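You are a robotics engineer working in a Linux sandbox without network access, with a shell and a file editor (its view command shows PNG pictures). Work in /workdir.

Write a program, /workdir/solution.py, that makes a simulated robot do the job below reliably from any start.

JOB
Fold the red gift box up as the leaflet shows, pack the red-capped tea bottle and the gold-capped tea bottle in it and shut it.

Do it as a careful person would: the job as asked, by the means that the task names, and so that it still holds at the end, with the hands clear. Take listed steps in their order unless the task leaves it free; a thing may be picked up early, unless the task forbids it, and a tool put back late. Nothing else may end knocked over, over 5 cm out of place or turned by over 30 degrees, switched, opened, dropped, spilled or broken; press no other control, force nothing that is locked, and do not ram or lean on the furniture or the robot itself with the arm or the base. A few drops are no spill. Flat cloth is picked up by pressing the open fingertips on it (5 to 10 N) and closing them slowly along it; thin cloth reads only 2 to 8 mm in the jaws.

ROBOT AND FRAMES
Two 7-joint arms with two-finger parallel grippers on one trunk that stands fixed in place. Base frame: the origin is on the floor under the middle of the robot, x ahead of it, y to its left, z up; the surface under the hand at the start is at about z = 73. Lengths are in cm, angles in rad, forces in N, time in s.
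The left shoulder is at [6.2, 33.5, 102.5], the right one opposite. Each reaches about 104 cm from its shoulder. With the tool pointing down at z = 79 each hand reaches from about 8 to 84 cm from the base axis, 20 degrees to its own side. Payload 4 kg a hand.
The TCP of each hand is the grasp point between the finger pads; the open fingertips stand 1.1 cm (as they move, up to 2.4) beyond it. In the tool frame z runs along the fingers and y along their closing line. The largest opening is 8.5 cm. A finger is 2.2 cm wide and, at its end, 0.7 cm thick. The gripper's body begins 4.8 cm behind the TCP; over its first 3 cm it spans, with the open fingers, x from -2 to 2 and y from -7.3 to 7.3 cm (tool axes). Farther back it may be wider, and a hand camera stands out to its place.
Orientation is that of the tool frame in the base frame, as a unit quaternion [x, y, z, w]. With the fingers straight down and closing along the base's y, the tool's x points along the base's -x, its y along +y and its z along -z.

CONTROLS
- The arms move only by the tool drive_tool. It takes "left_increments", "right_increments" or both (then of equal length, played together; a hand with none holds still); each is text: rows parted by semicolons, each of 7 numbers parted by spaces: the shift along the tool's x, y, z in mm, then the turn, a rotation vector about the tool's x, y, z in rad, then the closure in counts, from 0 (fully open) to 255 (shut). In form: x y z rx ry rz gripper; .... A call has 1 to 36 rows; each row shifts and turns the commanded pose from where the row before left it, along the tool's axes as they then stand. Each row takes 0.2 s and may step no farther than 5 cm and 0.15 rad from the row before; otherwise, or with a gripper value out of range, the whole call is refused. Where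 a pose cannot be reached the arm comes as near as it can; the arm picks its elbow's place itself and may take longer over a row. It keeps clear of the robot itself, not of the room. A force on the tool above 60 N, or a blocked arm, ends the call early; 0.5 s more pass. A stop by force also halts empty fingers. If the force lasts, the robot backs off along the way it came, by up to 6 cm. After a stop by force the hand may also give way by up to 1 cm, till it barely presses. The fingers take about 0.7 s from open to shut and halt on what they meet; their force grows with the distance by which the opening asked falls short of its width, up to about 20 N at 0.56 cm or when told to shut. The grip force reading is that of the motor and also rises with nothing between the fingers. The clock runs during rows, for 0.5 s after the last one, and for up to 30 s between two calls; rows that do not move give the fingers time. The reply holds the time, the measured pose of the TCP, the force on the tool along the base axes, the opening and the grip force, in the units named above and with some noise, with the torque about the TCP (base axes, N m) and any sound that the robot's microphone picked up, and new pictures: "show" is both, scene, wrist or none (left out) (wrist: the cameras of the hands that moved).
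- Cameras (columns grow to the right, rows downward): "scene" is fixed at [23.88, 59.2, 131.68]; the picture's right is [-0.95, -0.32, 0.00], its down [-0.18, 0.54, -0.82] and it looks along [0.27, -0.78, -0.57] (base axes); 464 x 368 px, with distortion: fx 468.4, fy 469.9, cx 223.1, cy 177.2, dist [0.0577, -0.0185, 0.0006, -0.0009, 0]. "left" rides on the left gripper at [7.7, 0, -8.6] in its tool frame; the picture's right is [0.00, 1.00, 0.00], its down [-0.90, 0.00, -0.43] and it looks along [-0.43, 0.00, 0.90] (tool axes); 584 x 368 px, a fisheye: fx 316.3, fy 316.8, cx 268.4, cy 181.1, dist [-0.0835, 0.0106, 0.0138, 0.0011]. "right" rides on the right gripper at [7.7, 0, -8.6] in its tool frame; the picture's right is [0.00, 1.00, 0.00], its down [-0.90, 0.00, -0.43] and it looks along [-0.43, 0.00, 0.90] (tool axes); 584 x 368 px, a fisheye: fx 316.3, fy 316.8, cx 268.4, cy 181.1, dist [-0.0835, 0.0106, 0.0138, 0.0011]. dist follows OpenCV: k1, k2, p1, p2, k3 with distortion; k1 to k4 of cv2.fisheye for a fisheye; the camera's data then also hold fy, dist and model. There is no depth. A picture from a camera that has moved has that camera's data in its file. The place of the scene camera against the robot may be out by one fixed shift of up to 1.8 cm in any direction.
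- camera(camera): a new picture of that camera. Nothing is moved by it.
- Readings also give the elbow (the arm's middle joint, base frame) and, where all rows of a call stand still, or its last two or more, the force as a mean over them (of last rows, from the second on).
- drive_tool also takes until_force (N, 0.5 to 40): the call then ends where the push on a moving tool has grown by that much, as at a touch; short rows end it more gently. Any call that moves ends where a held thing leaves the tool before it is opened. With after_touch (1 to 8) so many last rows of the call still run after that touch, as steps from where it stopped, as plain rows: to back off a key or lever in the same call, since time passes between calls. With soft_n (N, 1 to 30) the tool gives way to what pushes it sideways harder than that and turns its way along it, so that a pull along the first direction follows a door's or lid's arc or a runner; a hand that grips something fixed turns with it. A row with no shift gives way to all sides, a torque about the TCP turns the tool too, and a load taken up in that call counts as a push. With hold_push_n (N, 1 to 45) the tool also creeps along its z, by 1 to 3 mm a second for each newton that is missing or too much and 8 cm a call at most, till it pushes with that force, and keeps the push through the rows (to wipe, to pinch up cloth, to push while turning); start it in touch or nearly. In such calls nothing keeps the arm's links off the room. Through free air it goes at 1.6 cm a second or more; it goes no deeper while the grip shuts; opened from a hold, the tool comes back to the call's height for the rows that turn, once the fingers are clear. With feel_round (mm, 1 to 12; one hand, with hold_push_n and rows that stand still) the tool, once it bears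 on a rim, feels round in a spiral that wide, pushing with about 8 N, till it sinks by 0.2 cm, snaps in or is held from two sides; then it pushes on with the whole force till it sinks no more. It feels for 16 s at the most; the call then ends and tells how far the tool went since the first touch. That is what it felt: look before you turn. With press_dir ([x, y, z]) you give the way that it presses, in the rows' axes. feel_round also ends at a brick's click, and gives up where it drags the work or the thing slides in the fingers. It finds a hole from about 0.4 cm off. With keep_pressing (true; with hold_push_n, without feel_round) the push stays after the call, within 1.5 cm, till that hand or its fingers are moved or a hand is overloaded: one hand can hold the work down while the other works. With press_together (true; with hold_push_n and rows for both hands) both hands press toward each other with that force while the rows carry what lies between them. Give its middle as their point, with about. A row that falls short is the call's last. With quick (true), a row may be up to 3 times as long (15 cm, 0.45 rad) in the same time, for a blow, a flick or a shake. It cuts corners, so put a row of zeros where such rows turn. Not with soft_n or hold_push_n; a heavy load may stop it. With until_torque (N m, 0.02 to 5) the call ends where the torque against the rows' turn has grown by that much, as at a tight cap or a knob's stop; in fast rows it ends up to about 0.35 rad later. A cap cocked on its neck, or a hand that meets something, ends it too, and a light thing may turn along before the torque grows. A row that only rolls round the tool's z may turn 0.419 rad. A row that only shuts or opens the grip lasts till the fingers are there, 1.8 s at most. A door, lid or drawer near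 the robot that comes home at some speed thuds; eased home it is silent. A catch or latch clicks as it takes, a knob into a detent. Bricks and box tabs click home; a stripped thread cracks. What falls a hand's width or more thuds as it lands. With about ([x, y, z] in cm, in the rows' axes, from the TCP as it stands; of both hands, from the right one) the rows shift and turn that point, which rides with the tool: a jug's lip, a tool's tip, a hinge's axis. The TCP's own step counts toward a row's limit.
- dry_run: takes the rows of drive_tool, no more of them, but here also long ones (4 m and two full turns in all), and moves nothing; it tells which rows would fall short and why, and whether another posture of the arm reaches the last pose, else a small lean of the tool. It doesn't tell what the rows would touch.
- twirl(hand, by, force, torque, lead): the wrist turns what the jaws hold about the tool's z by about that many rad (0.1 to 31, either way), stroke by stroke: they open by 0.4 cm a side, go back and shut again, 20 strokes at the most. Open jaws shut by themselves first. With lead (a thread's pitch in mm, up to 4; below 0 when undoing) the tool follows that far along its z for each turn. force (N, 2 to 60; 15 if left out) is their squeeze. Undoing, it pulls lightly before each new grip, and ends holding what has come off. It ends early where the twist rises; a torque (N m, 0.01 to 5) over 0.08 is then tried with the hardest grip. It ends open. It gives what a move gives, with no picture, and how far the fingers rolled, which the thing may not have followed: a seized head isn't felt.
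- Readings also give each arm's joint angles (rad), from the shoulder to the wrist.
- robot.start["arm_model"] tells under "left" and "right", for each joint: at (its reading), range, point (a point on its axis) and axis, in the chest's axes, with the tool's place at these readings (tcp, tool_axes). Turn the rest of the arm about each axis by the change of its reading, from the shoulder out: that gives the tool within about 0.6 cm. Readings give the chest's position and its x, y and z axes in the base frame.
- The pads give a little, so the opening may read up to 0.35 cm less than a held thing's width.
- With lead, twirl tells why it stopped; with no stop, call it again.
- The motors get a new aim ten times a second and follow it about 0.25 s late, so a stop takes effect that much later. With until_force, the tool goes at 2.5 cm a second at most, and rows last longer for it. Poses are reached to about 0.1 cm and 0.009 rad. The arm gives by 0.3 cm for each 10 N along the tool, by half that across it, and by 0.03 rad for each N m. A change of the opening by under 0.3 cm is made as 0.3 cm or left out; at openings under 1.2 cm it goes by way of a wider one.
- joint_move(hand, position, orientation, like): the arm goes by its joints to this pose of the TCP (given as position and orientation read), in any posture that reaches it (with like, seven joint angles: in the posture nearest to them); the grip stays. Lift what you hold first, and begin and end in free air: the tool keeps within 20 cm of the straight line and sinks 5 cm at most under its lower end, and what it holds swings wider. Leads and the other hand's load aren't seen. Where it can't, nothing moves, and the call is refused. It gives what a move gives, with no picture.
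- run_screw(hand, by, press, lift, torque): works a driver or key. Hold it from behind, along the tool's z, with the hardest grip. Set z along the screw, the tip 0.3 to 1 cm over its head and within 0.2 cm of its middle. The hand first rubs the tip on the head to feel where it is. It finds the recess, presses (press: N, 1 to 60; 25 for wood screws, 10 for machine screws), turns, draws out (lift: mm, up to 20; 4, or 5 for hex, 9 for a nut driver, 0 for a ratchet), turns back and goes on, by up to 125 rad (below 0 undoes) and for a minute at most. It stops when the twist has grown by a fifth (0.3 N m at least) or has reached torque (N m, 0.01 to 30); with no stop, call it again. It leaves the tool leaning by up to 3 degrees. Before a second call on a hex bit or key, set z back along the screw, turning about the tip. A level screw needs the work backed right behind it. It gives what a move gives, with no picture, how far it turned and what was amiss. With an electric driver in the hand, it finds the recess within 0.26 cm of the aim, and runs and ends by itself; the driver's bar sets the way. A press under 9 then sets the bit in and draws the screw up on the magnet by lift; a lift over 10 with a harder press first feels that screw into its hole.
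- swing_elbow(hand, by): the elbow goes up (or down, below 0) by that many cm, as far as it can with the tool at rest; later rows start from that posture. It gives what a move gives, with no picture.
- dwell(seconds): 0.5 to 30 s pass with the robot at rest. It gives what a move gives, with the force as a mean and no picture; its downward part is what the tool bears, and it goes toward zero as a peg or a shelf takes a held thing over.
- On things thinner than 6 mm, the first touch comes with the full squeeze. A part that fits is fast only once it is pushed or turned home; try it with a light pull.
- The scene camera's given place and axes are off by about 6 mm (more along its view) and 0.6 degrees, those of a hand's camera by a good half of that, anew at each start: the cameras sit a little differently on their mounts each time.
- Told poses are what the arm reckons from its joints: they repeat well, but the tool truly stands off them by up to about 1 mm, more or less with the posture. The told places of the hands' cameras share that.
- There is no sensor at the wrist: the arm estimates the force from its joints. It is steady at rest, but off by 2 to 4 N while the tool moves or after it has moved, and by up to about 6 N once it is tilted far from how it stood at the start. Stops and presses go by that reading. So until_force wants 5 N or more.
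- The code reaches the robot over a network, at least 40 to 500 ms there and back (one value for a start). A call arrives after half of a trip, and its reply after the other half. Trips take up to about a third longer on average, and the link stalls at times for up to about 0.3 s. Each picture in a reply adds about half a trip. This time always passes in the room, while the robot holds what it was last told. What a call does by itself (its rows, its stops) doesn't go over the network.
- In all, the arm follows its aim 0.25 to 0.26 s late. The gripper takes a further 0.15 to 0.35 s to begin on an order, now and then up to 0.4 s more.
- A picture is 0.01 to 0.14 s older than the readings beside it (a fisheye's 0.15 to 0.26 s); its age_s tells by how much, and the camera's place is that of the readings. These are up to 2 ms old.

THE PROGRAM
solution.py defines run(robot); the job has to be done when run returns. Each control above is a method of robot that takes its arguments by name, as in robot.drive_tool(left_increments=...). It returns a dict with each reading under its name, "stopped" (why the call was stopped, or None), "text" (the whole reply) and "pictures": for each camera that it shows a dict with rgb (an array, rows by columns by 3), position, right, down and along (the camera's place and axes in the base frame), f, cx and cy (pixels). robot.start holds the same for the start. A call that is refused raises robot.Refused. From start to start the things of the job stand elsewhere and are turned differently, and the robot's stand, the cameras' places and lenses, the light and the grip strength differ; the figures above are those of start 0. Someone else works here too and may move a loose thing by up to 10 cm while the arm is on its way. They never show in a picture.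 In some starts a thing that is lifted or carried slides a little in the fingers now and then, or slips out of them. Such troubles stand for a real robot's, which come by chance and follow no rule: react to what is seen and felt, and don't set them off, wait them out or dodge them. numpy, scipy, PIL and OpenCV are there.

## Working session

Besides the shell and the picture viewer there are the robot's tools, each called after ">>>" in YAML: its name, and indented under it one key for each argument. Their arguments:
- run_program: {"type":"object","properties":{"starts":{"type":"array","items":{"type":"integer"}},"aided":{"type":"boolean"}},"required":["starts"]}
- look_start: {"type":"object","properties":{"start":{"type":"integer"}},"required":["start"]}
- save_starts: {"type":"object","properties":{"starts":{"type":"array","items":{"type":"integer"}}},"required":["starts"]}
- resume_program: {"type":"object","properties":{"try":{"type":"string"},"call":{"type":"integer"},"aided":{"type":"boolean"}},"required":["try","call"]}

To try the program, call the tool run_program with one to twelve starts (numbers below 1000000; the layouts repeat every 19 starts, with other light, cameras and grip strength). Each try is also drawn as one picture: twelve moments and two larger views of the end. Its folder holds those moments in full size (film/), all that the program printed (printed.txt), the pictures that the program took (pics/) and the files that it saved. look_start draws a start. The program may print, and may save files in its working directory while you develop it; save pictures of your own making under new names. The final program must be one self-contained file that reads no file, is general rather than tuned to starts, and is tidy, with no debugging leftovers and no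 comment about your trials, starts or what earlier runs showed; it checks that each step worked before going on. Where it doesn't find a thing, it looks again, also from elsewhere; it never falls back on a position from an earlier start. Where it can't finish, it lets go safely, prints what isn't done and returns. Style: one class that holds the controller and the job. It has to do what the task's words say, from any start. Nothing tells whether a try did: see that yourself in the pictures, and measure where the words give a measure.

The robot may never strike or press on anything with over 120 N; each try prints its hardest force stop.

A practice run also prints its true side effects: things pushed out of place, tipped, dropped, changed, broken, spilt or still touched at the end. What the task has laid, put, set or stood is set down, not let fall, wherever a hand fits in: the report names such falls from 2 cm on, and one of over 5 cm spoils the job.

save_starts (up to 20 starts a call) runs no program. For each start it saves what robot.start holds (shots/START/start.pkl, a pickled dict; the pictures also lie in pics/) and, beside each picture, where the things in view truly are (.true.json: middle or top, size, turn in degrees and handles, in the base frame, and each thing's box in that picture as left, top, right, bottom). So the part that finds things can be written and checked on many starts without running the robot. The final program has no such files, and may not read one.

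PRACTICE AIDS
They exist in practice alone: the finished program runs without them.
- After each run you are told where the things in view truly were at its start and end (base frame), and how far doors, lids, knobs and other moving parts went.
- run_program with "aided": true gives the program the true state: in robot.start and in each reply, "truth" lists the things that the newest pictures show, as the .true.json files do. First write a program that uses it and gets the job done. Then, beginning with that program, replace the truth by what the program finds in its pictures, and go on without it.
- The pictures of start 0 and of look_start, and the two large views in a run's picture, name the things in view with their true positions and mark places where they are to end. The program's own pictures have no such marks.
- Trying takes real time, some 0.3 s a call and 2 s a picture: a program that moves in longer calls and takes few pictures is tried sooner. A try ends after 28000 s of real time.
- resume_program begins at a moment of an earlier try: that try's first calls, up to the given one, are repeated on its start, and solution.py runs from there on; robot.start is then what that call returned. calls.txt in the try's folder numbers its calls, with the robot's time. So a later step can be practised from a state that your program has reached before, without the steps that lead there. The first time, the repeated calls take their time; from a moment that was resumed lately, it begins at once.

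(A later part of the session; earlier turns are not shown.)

```bash
cd /workdir; wc -l src/*.py; cat src/a_head.py; cat src/c_see.py
```

```text
  236 src/a_head.py
  130 src/b_arm.py
  265 src/c_see.py
  396 src/d_fold.py
  113 src/e_bottle.py
  109 src/f_job.py
   24 src/r.py
   82 src/z_dev.py
 1355 total
"""Fold the red gift box, pack the two tea bottles in it and shut it.

Lengths are in cm and angles in degrees. Work on the box is planned in the box frame: its origin lies on the table
under the middle of the box's bottom, u runs to the right along the front wall, v towards the lid and z up.
A key is a goal for one hand: (place of the TCP, rotation of the tool, closure), in the base frame.
"""
import re
from operator import itemgetter
from types import SimpleNamespace

import cv2
import numpy as np
from scipy.ndimage import distance_transform_edt, map_coordinates
from scipy.optimize import least_squares
from scipy.spatial.transform import Rotation

X, Y, Z = np.eye(3)
SCORE = itemgetter(0)
SIDE = {'left': -1, 'right': 1}                 # each hand works the end of the box that has its name
OTHER = {'left': 'right', 'right': 'left'}
TABLE = 73.
PLATFORM = 17.5                                 # the card has to stay ahead of the robot's platform
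SHOULDER = {'left': (6.2, 33.5), 'right': (6.2, -33.5)}
POSTURE = [-.2, .4, -.4, 1.5, .15, 1.3, -.5]    # elbow up, wrist not flipped
CAMERA = np.array([7.7, 0, -8.6])               # in the tool frame
OPEN = 8.5
MOST_ROWS = 36
BOARD = .28
MID = BOARD / 2
LOCKED = ('outer wall', 'wall top', 'inner wall', 'back ear', 'front ear')
CAP_HEIGHT, CAP_WIDTH, BOTTLE_HEIGHT, BOTTLE_RADIUS = 14.2, 4., 15., 2.85
LOW, HIGH = 1.6, 9.5                            # a bottle is carried this high over the table, and over a wall


def unit(vector):
    return np.asarray(vector, float) / np.linalg.norm(vector)


def rot(axis, angle):
    return cv2.Rodrigues(unit(axis) * np.radians(angle))[0]


def wrap(angle):
    return (angle + 180) % 360 - 180


def lean(angle, u, v):
    """Direction of fingers that lean from straight down by the angle, their tips towards (u, v)."""
    return unit([u, v, 0]) * np.sin(np.radians(angle)) - Z * np.cos(np.radians(angle))


def tilt(u, v):
    """Direction of the fingers of a hand that stands off by (u, v) for each cm of its height."""
    return unit([-u, -v, -1])


def aim(heading, fingers=-Z):
    """Rotation of the tool: its camera side turned from +v by the heading, then leaned onto the fingers' direction."""
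    upright = rot(Z, heading) @ np.column_stack([Y, X, -Z])
    axis = np.cross(-Z, fingers)
    if np.linalg.norm(axis) < 1e-9:
        return upright
    return rot(axis, np.degrees(np.arccos(-unit(fingers)[2]))) @ upright


BESIDE = aim(0, lean(46, -1, -.25))             # holds the blank down from the right, clear of the lid's swing


def between(hand, start, end, share):
    """The key part of the way from one to another. The wrist rolls the way that avoids its stop."""
    middle = 30 * SIDE[hand] - 90
    headings = []
    for _, turn, _ in (start, end):
        x = aim(0, turn[:, 2]).T @ turn[:, 0]
        headings.append(middle + wrap(np.degrees(np.arctan2(-x[1], x[0])) - middle))
    weights = np.array([1 - share, share])
    return weights @ [start[0], end[0]], aim(weights @ headings, weights @ [start[1][:, 2], end[1][:, 2]]), end[2]


def closure(opening):
    return int(np.clip(round(255 * (1 - opening / OPEN)), 0, 255))


def overhang(opening):
    """How far the fingertips stand beyond the TCP."""
    return np.sqrt(5.75 ** 2 - (opening / 2 - .56) ** 2) - 3.3


def depth(turn, direction, opening=0):
    """How far the corners of the fingertips reach beyond their middle in a direction."""
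    corners = np.array([[1.1, opening / 2 + .72, 0], [.7, opening / 2 + 1.3, -.55]])
    along = turn.T @ direction
    return max(corners @ [abs(along[0]), abs(along[1]), along[2]])


def raised(key, height):
    return key[0] + height * Z, key[1], key[2]


def lifted(key, height):
    """The key, raised if need be to a height over the table."""
    return raised(key, max(0., TABLE + height - key[0][2]))


def gripping(key, opening=0):
    return key[0], key[1], closure(opening)


def viewpoint(eye, target, heading=-90):
    """The key that puts the hand's camera at the eye and the target where the fingers don't hide it."""
    turn = aim(heading, unit(np.subtract(target, eye))) @ rot(Y, 14.4)
    return eye - turn @ CAMERA, turn, closure(0)


def side_viewpoints(x):
    """Keys from which each hand's camera overlooks its side of the table."""
    return {hand: viewpoint(np.array([x, -33 * side, TABLE + 51]), [x + 10, -38 * side, TABLE])
            for hand, side in SIDE.items()}


def trace(corners):
    """Points along a flat outline, about a centimetre apart."""
    corners = np.array([(u, v, MID) for u, v in corners])
    return np.vstack([np.linspace(start, end, int(np.linalg.norm(end - start)) + 1, endpoint=False)
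                      for start, end in zip(corners, np.roll(corners, -1, axis=0))])


def make_panels():
    """The flat blank, as name: (parent or None for the table, point on the hinge, hinge axis, outline)."""
    def whole(half):
        return half + [(-u, v) for u, v in half[::-1]]

    panels = {
        'bottom': (None, (0, 6.7), -X, whole([(9.62, -6.7), (9.62, 6.7)])),
        'front wall': ('bottom', (0, -6.7), -X, whole([(9.3, -13.35), (9.3, -6.7)])),
        'back wall': (None, (0, 6.7), X, whole([(9.3, 6.7), (9.3, 13.4)])),
        'lid': ('back wall', (0, 13.4), X, whole([(8.5, 13.4), (8.5, 26.45)])),
        'tuck': ('lid', (0, 26.45), X, whole([(7.95, 26.45), (7.95, 31.2), (7.5, 32.1), (6.6, 32.5)]))}
    ear = [(9.3, 7.05), (15.2, 7.1), (15.5, 7.4), (15.5, 11.6), (13.3, 13), (9.3, 13.2)]
    for end, side in SIDE.items():
        for name, parent, outline in (
                ('outer wall', 'bottom', [(9.62, -6.75), (16.33, -6.75), (16.33, 6.75), (9.62, 6.75)]),
                ('wall top', end + ' outer wall', [(16.33, -6.4), (17.02, -6.4), (17.02, 6.4), (16.33, 6.4)]),
                ('inner wall', end + ' wall top', [(17.02, -6.4), (23.55, -6.1), (23.55, 6.1), (17.02, 6.4)]),
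                ('back ear', 'back wall', ear),
                ('front ear', 'front wall', [(u, -v) for u, v in ear]),
                ('wing', 'lid', [(8.5, 13.7), (10, 14.1), (12.4, 16.4), (14.1, 19.2), (14.1, 23.8), (8.5, 25.9)])):
            outline = [(side * u, v) for u, v in outline]
            panels[f'{end} {name}'] = (parent, outline[0], -side * Y, outline)
    return {name: (parent, np.array([*pivot, MID]), axis, trace(outline))
            for name, (parent, pivot, axis, outline) in panels.items()}


PANELS = make_panels()
BREAKS = np.cumsum([len(outline) for *_, outline in PANELS.values()])[:-1]


def swing(pivot, axis, angle, point, normal=-Z):
    """A point and a normal, turned about a hinge."""
    turn = rot(axis, angle)
    return pivot + turn @ np.subtract(point, pivot), turn @ normal


def folded(panel, angles, point, normal=-Z):
    """Where a point of the flat blank and its normal go when the panel, its parent and so on turn by the angles."""
    for angle in angles:
        panel, pivot, axis, _ = PANELS[panel]
        point, normal = swing(pivot, axis, angle, point, normal)
    return point, normal


def outlines(angles):
    """The outlines of the panels in the box frame, with the hinges at these angles."""
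    frames, result = {None: (np.eye(3), np.zeros(3))}, []
    for angle, (name, (parent, pivot, axis, outline)) in zip(angles, PANELS.items()):
        (turn, shift), fold = frames[parent], rot(axis, angle)
        turn, shift = frames[name] = turn @ fold, shift + turn @ (pivot - fold @ pivot)
        result.append(outline @ turn.T + shift)
    return np.vstack(result)


def silhouette(pixels, shape):
    """The mask that the panels cover, from the pixels of their outlines."""
    mask = np.zeros(shape, np.uint8)
    for loop in np.split(np.round(16 * pixels).astype(np.int32), BREAKS):
        cv2.fillPoly(mask, [loop], 1, shift=4)
    return mask > 0


def climb(score, state, steps, levels):
    """Hill-climb a score along each coordinate, with ever smaller steps; returns the best score and its state."""
    best = score(state)
    for scale in .5 ** np.arange(levels):
        moves, before = np.diag(scale * np.asarray(steps, float))[np.flatnonzero(steps)], None
        while best != before:
            before = best
            for move in moves:
                best, state = max((best, state), *[(score(trial), trial) for trial in (state + move, state - move)],
                                  key=SCORE)
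    return best, state


def sample(image, pixels):
    """An image's values at pixels, 0 beyond its border."""
    return map_coordinates(image, [pixels[..., 1], pixels[..., 0]], output=float, order=1)


def ramp(values, zero, one):
    return np.clip((values - zero) / (one - zero), 0, 1)


def grid(*axes):
    """All combinations of the values along the axes."""
    return np.stack(np.meshgrid(*axes, indexing='ij'), axis=-1).astype(float)


def rings(*sections):
    """Points round an upright bottle, from its middle, and their normals; a section is (radius, height, slope)."""
    turns = Rotation.from_rotvec(np.outer(np.linspace(0, 2 * np.pi, 12, endpoint=False), Z))
    return (np.vstack([turns.apply([radius, 0, height - BOTTLE_HEIGHT / 2]) for radius, height, _ in sections]),
            np.vstack([turns.apply(rot(Y, -slope) @ X) for *_, slope in sections]))


def bottle_points(poses, part):
    """A part's points and normals for bottles at poses: x and y of the middle, tilt (0 or 90) and heading."""
    turns = Rotation.from_euler('yz', poses[:, 2:], degrees=True).inv().as_matrix()
    middles = np.column_stack([poses[:, :2], TABLE + np.where(poses[:, 2], BOTTLE_RADIUS, BOTTLE_HEIGHT / 2)])
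    return middles[:, None] + part[0] @ turns, part[1] @ turns


CAP = rings((1.8, 15, 90), (1.9, 13.6, 0))
TEA = rings((2.3, 12.2, 45), (2.7, 11.3, 25), (2.6, 1, 0))
BODY = rings(*[(2.6, height, 0) for height in (3, 5.5, 8)])
CELLS = grid(np.arange(10, 100, .5), np.arange(-70, 70, .5), [TABLE])[:, :, 0]


    # ------------------------------------------------------------------ pictures

    def views(self):
        """The newest pictures, with maps of what their pixels show; `card` is -1 off the card and 0 where unsure."""
        views = []
        for hand, picture in self.readings['pictures'].items():
            view = SimpleNamespace(hand=hand, lens=picture, position=np.array(picture['position'], float),
                                   axes=np.array([picture[axis] for axis in ('right', 'down', 'along')], float))
            red, green, blue = cv2.split(cv2.GaussianBlur(np.asarray(picture['rgb'], np.float32), (0, 0), .7) + 1)
            card = (np.maximum(green, blue) < .56 * red) & (red > 35)
            hidden = cv2.dilate((~card & (red < 66)).astype(np.uint8), np.ones((5, 5))) & ~card | self.fingertips(view)
            view.known = 1. - hidden
            view.card, view.redness = view.known * (2. * card - 1), red - 1.35 * green
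            view.small = cv2.resize(view.card, None, fx=.5, fy=.5, interpolation=cv2.INTER_AREA)
            middle = self.project(view, CELLS[60:110:2, 50:230:2])
            greener, bluer = (hue - np.median(sample(hue, middle)[sample(view.card, middle) < -.9])
                              for hue in (np.log(green / red), np.log(blue / green)))
            view.colours = {'red': 1. * card, 'tea': ramp(greener, .03, .12) * ramp(bluer, -.03, -.14),
                            'gold': ramp(bluer, -.25, -.4) * ramp(np.abs(greener + .08), .24, .16),
                            'table': 1. * (np.abs(greener) < .1) * (np.abs(bluer) < .12)}
            view.colours['other'] = (1 - view.colours['table']) * ~card
            views.append(view)
        return views

    def fingertips(self, view):
        """The mask of a camera's own fingertips, which are not black like the rest of the gripper."""
        (position, turn), opening = self.pose(view.hand), self.opening(view.hand)
        corners = grid([-1.3, 1.3], opening / 2 + np.array([-.2, 1.5]), overhang(opening) + np.array([-5, .2]))
        return np.any([self.hull(view, position + corners * [1, side, 1] @ turn.T) for side in (-1, 1)], axis=0)

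    def hull(self, view, points):
        """The mask that a convex thing with these corners covers."""
        corners = cv2.convexHull(self.project(view, points.reshape(-1, 3)).astype(np.int32))
        return cv2.fillConvexPoly(np.zeros(np.shape(view.lens['rgb'])[:2], np.uint8), corners, 1)

    def project(self, view, points, mounts=None):
        """The pixels at which a fisheye view shows points of the base frame."""
        mount, lens = (mounts or self.mounts)[view.hand], view.lens
        axes = cv2.Rodrigues(mount[3:])[0] @ view.axes
        x, y, z = np.moveaxis((points - view.position) @ axes.T + mount[:3], -1, 0)
        radius = np.hypot(x, y) + 1e-9
        angle = np.minimum(np.arctan2(radius, z), 1.4)
        scale = angle * np.polyval([*lens['dist'][::-1], 1], angle ** 2) / radius
        return np.stack([lens['cx'] + lens['f'] * scale * x, lens['cy'] + lens['fy'] * scale * y], axis=-1)

    # ------------------------------------------------------------------ finding the box

    def state(self, angles=()):
        """The box's place and hinge angles in one array, with some of the angles replaced."""
        return np.array([*self.place, *{**self.folds, **dict(angles)}.values()], float)

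    def model(self, state):
        return self.to_base(outlines(state[3:]), state[:3])

    def match(self, views, state):
        """How many more pixels of card than of other things the box's silhouette covers."""
        points = self.model(state)
        return sum(4 * view.small[silhouette(self.project(view, points) / 2 - .25, view.small.shape)].sum()
                   for view in views)

    def fit_place(self, views, state):
        return climb(lambda state: self.match(views, state), state, [3, 3, 8] + [0] * len(PANELS), 4)

    def fit_hinges(self, views, start, names):
        """Scan the named hinges, then adjust them together with the box's place; hidden ones keep their angles."""
        def score(state):
            return self.match(views, state) - 4 * np.abs(state - start)[3:].sum()

        steps = np.array([1, 1, 3] + [8 * (name in names) for name in PANELS])
        state = self.fit_place(views, start)[1]
        for move in np.diag(steps)[3:][steps[3:] > 0]:
            state = max((state + count * move for count in range(-11, 12)), key=score)
        return climb(score, state, steps, 3)

    def find_edges(self, view, state, reach):
        """Which model points lie on the silhouette, their outward normals, and the card's edge along these."""
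        pixels = self.project(view, self.model(state))
        along = np.vstack([np.roll(loop, -1, axis=0) - np.roll(loop, 1, axis=0) for loop in np.split(pixels, BREAKS)])
        normals = along[:, ::-1] * [1, -1] / (np.linalg.norm(along, axis=1, keepdims=True) + 1e-9)
        mask = silhouette(pixels, view.card.shape).astype(np.uint8)
        outward = sample(mask, pixels - 2 * normals) - sample(mask, pixels + 2 * normals)
        normals *= np.sign(outward)[:, None]
        lines = pixels[:, None] + np.linspace(-reach, reach, 21)[:, None] * normals[:, None]
        card, redness = sample(view.card, lines), sample(view.redness, lines)
        inner, outer = redness[:, :1], redness[:, -1:]
        shifts = 2.1 * reach * (ramp(redness, outer, np.maximum(inner, outer + 1)).mean(axis=1) - .5)
        found = (np.abs(outward) > .9) & (card[:, 0] > .9) & (card[:, -1] < -.9)
        return found, normals[found], (pixels + shifts[:, None] * normals)[found]

    def refine(self, views, state, calibrate=False):
        """Fit the silhouette to the card's edges and take that state over; can also correct the cameras' mounts."""
        guess = np.concatenate([state, *self.mounts.values()])
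        spread = np.concatenate([[2, 2, 5], np.where(np.abs(state[3:]) > 10, 3., 0),
                                 np.tile(np.repeat([.35, .006], 3), 2) * calibrate])
        scales = np.diag(spread)[spread > 0]

        def unpack(change):
            state, *mounts = np.split(guess + change @ scales, [-12, -6])
            return state, dict(zip(SIDE, mounts))

        def errors(change, edges):
            state, mounts = unpack(change)
            points = self.model(state)
            return np.concatenate([change] + [
                ((self.project(view, points[found], mounts) - pixels) * normals).sum(axis=1) / .8
                for view, (found, normals, pixels) in zip(views, edges)])

        change = np.zeros(len(scales))
        for reach in (9, 6, 3.5, 3.5):
            edges = [self.find_edges(view, state, reach) for view in views]
            change = least_squares(errors, change, args=(edges,), loss='soft_l1', max_nfev=6).x
            state, self.mounts = unpack(change)
        self.place, self.folds = state[:3], dict(zip(PANELS, state[3:]))

    def agreement(self, views):
        """The share of the box's visible silhouette that lies along an edge of the card."""
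        points, on_edge, visible = self.model(self.state()), 0, 1
        for view in views:
            pixels = self.project(view, points)
            rim = distance_transform_edt(silhouette(pixels, view.card.shape))
            on_edge += self.find_edges(view, self.state(), 3.5)[0].sum()
            visible += ((sample(rim, pixels) < 1.5) & (sample(view.known, pixels) > .9)).sum()
        return on_edge / visible

    def locate(self, views, expected):
        """Find the box's place and angles, starting both from the angles expected and from those that it had."""
        starts = [self.state(expected), self.state()] if expected else [self.state()]
        self.refine(views, max((self.fit_hinges(views, start, expected) for start in starts), key=SCORE)[1])

    def search(self, views):
        """Find the box anywhere before the robot."""
        starts = grid([36, 52], [-12, 12], range(0, 360, 45)).reshape(-1, 3)
        self.refine(views, max((self.fit_place(views, np.array([*place, *self.folds.values()])) for place in starts),
                               key=SCORE)[1])

    def check_unmoved(self, views):
        score, state = self.fit_place(views, self.state())
        shift = np.linalg.norm(self.model(state) - self.model(self.state()), axis=1).mean()
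        if shift > .9 and score > 1.012 * self.match(views, self.state()):
            raise RuntimeError('the box has moved')

    # ------------------------------------------------------------------ finding the table and the bottles

    def map_table(self, views):
        """Find the table's near edge, the leaflet's stand, and how much room there is round each cell of the table."""
        pixels = [self.project(view, CELLS) for view in views]
        card = np.array([sample(view.card, seen) for view, seen in zip(views, pixels)])
        bare = np.array([sample(view.colours['table'] * view.known, seen) for view, seen in zip(views, pixels)])
        x, y = CELLS[:, 0, 0], CELLS[0, :, 1]
        share = bare.sum(axis=0) @ (np.abs(y) < 45) / ((card < -.5).sum(axis=0) @ (np.abs(y) < 45) + 50)
        self.near = x[np.argmax(share > .45)]
        free = cv2.medianBlur((np.maximum(bare, card).max(axis=0) > .5).astype(np.uint8), 5)
        self.far = x[np.argmax((x > self.near + 30) & (free[:, np.abs(y) < 25].mean(axis=1) < .7) | (x == x[-1]))]
        for bottle in self.bottles.values():
            free[np.linalg.norm(CELLS[..., :2] - bottle[:2], axis=-1) < 8] = 1
        self.room = .5 * distance_transform_edt(free)

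    def parking_spot(self, name):
        """A free spot for a bottle, to the side of where the box is worked on."""
        wanted = [63, 45 * np.sign(self.bottles[name][1])]
        cost = np.linalg.norm(CELLS[..., :2] - wanted, axis=-1) + 5 * np.maximum(6 - self.room, 0)
        return CELLS.reshape(-1, 3)[cost.argmin(), :2]

    def bottle_scores(self, name, views, poses):
        """How well the colours of cap, tea and body fit a bottle at each of the poses, from 0 to 1."""
        scores = 1.
        for colour, part, unseen in ((name, CAP, 0), ('tea', TEA, 0), ('other', BODY, .8)):
            points, normals = bottle_points(poses, part)
            hits, weights = 2 * unseen, 2
            for view in views:
                pixels, sight = self.project(view, points), view.position - points
                weight = ramp((sight * normals).sum(axis=-1) / np.linalg.norm(sight, axis=-1), .1, .7)
                weight *= sample(view.known, pixels)
                hits += (weight * sample(view.colours[colour], pixels)).sum(axis=1)
                weights += weight.sum(axis=1)
            scores *= hits / weights
        return scores

    def fit_bottle(self, name, views, centre, reach, lying):
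        """The best score and pose of a standing or lying bottle within reach of a centre."""
        for view in views:
            for other in self.bottles.keys() - {name}:
                view.colours['tea'] *= 1 - self.hull(view, bottle_points(self.bottles[other][None], TEA)[0])
        steps, headings = np.arange(-reach, reach + .1, 1.5 if lying else 1), range(0, 360 if lying else 1, 15)
        poses = grid(centre[0] + steps, centre[1] + steps, [90 * lying], headings).reshape(-1, 4)
        poses = poses[(poses[:, 0] > PLATFORM) & (poses[:, 0] < 90)]
        scores = np.concatenate([self.bottle_scores(name, views, part) for part in np.array_split(poses, 8)])
        fine = np.linspace(-1.2, 1.2, 17)
        poses = poses[scores.argmax()] + grid(fine, fine, [0], 8 * fine[::2] if lying else [0]).reshape(-1, 4)
        scores = self.bottle_scores(name, views, poses)
        return scores.max(), poses[scores >= .97 * scores.max()].mean(axis=0)

    def find_bottle(self, name, views, centre=(55, 0), reach=55):
        """Note the pose of a bottle, if it is seen within reach of a centre; tells whether it was."""
        score, pose = self.fit_bottle(name, views, centre, reach, lying=False)
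        if score < .35:
            score, pose = max((score, pose), self.fit_bottle(name, views, centre, reach, lying=True), key=SCORE)
        if score > .2:
            self.bottles[name] = pose
        return score > .2

    # ------------------------------------------------------------------ looking

    def take(self, keys):
        """Pictures from keys high over the table."""
        self.rise(keys)
        self.straighten(keys)
        self.drive({hand: [key] for hand, key in keys.items()}, still=1, show='wrist', exact=False)
        return self.views()

    def lookouts(self, ahead=6., turn=0, hands=SIDE):
        target = self.to_base([0, ahead, 3])
        eyes = {'left': target + [-8, 24, 40], 'right': target + [2, -24, 40]}
        return {hand: viewpoint(eyes[hand], target, turn * SIDE[hand] - 90) for hand in hands}

    def look(self, expected=(), hands=SIDE):
        """Locate the box; where its outline doesn't fit, search for it and look again, also from another side."""
        loops = np.split(outlines(self.state(expected)[3:]), BREAKS)
        ahead = max([6] + [loop[:, 1].mean() / 2 + 1 for name, loop in zip(PANELS, loops) if name in expected])
        folds = self.folds
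        for turn in (0, 0, 120):
            views = self.take(self.lookouts(ahead, turn, hands))
            self.locate(views, expected)
            if self.agreement(views) > .45:
                return views
            self.folds = folds
            self.search(views)
            self.folds = folds
        raise RuntimeError('the box is not found in the shape that it should have')

    def approach(self, paths):
        """Bring hands over the box, and make sure that it is still where it was seen."""
        self.drive(paths, still=1, show='wrist')
        self.check_unmoved(self.views())

    def watch(self, hand):
        """The same check, by the camera of a hand that waits."""
        self.readings = {**self.readings, 'pictures': self.robot.camera(camera=hand)['pictures']}
        self.check_unmoved(self.views())

    def seek_bottle(self, name):
        for keys in (side_viewpoints(52), self.lookouts(), side_viewpoints(62), side_viewpoints(38),
                     self.lookouts(turn=120)):
            if self.find_bottle(name, self.take(keys)):
                return
        raise RuntimeError(f'the {name}-capped bottle is not found')

    def survey(self):
        """Find the flat blank, correct the cameras by it, and find the bottles and the free room on the table."""
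        self.rise({hand: gripping(lifted(key, 33)) for hand, key in self.goal.items()})
        self.straighten(self.lookouts())
        for _ in range(3):
            pairs = [self.take(self.lookouts())]
            self.search(pairs[0])
            pairs += [self.look(), self.take(self.lookouts(turn=120)), self.take(side_viewpoints(52))]
            views = sum(pairs, [])
            self.refine(views, self.state(), calibrate=True)
            if min(map(self.agreement, pairs)) > .45:
                break
            self.mounts = {hand: np.zeros(6) for hand in SIDE}
        for name in ('gold', 'red'):
            if not self.find_bottle(name, views):
                self.seek_bottle(name)
        self.map_table(views)
```

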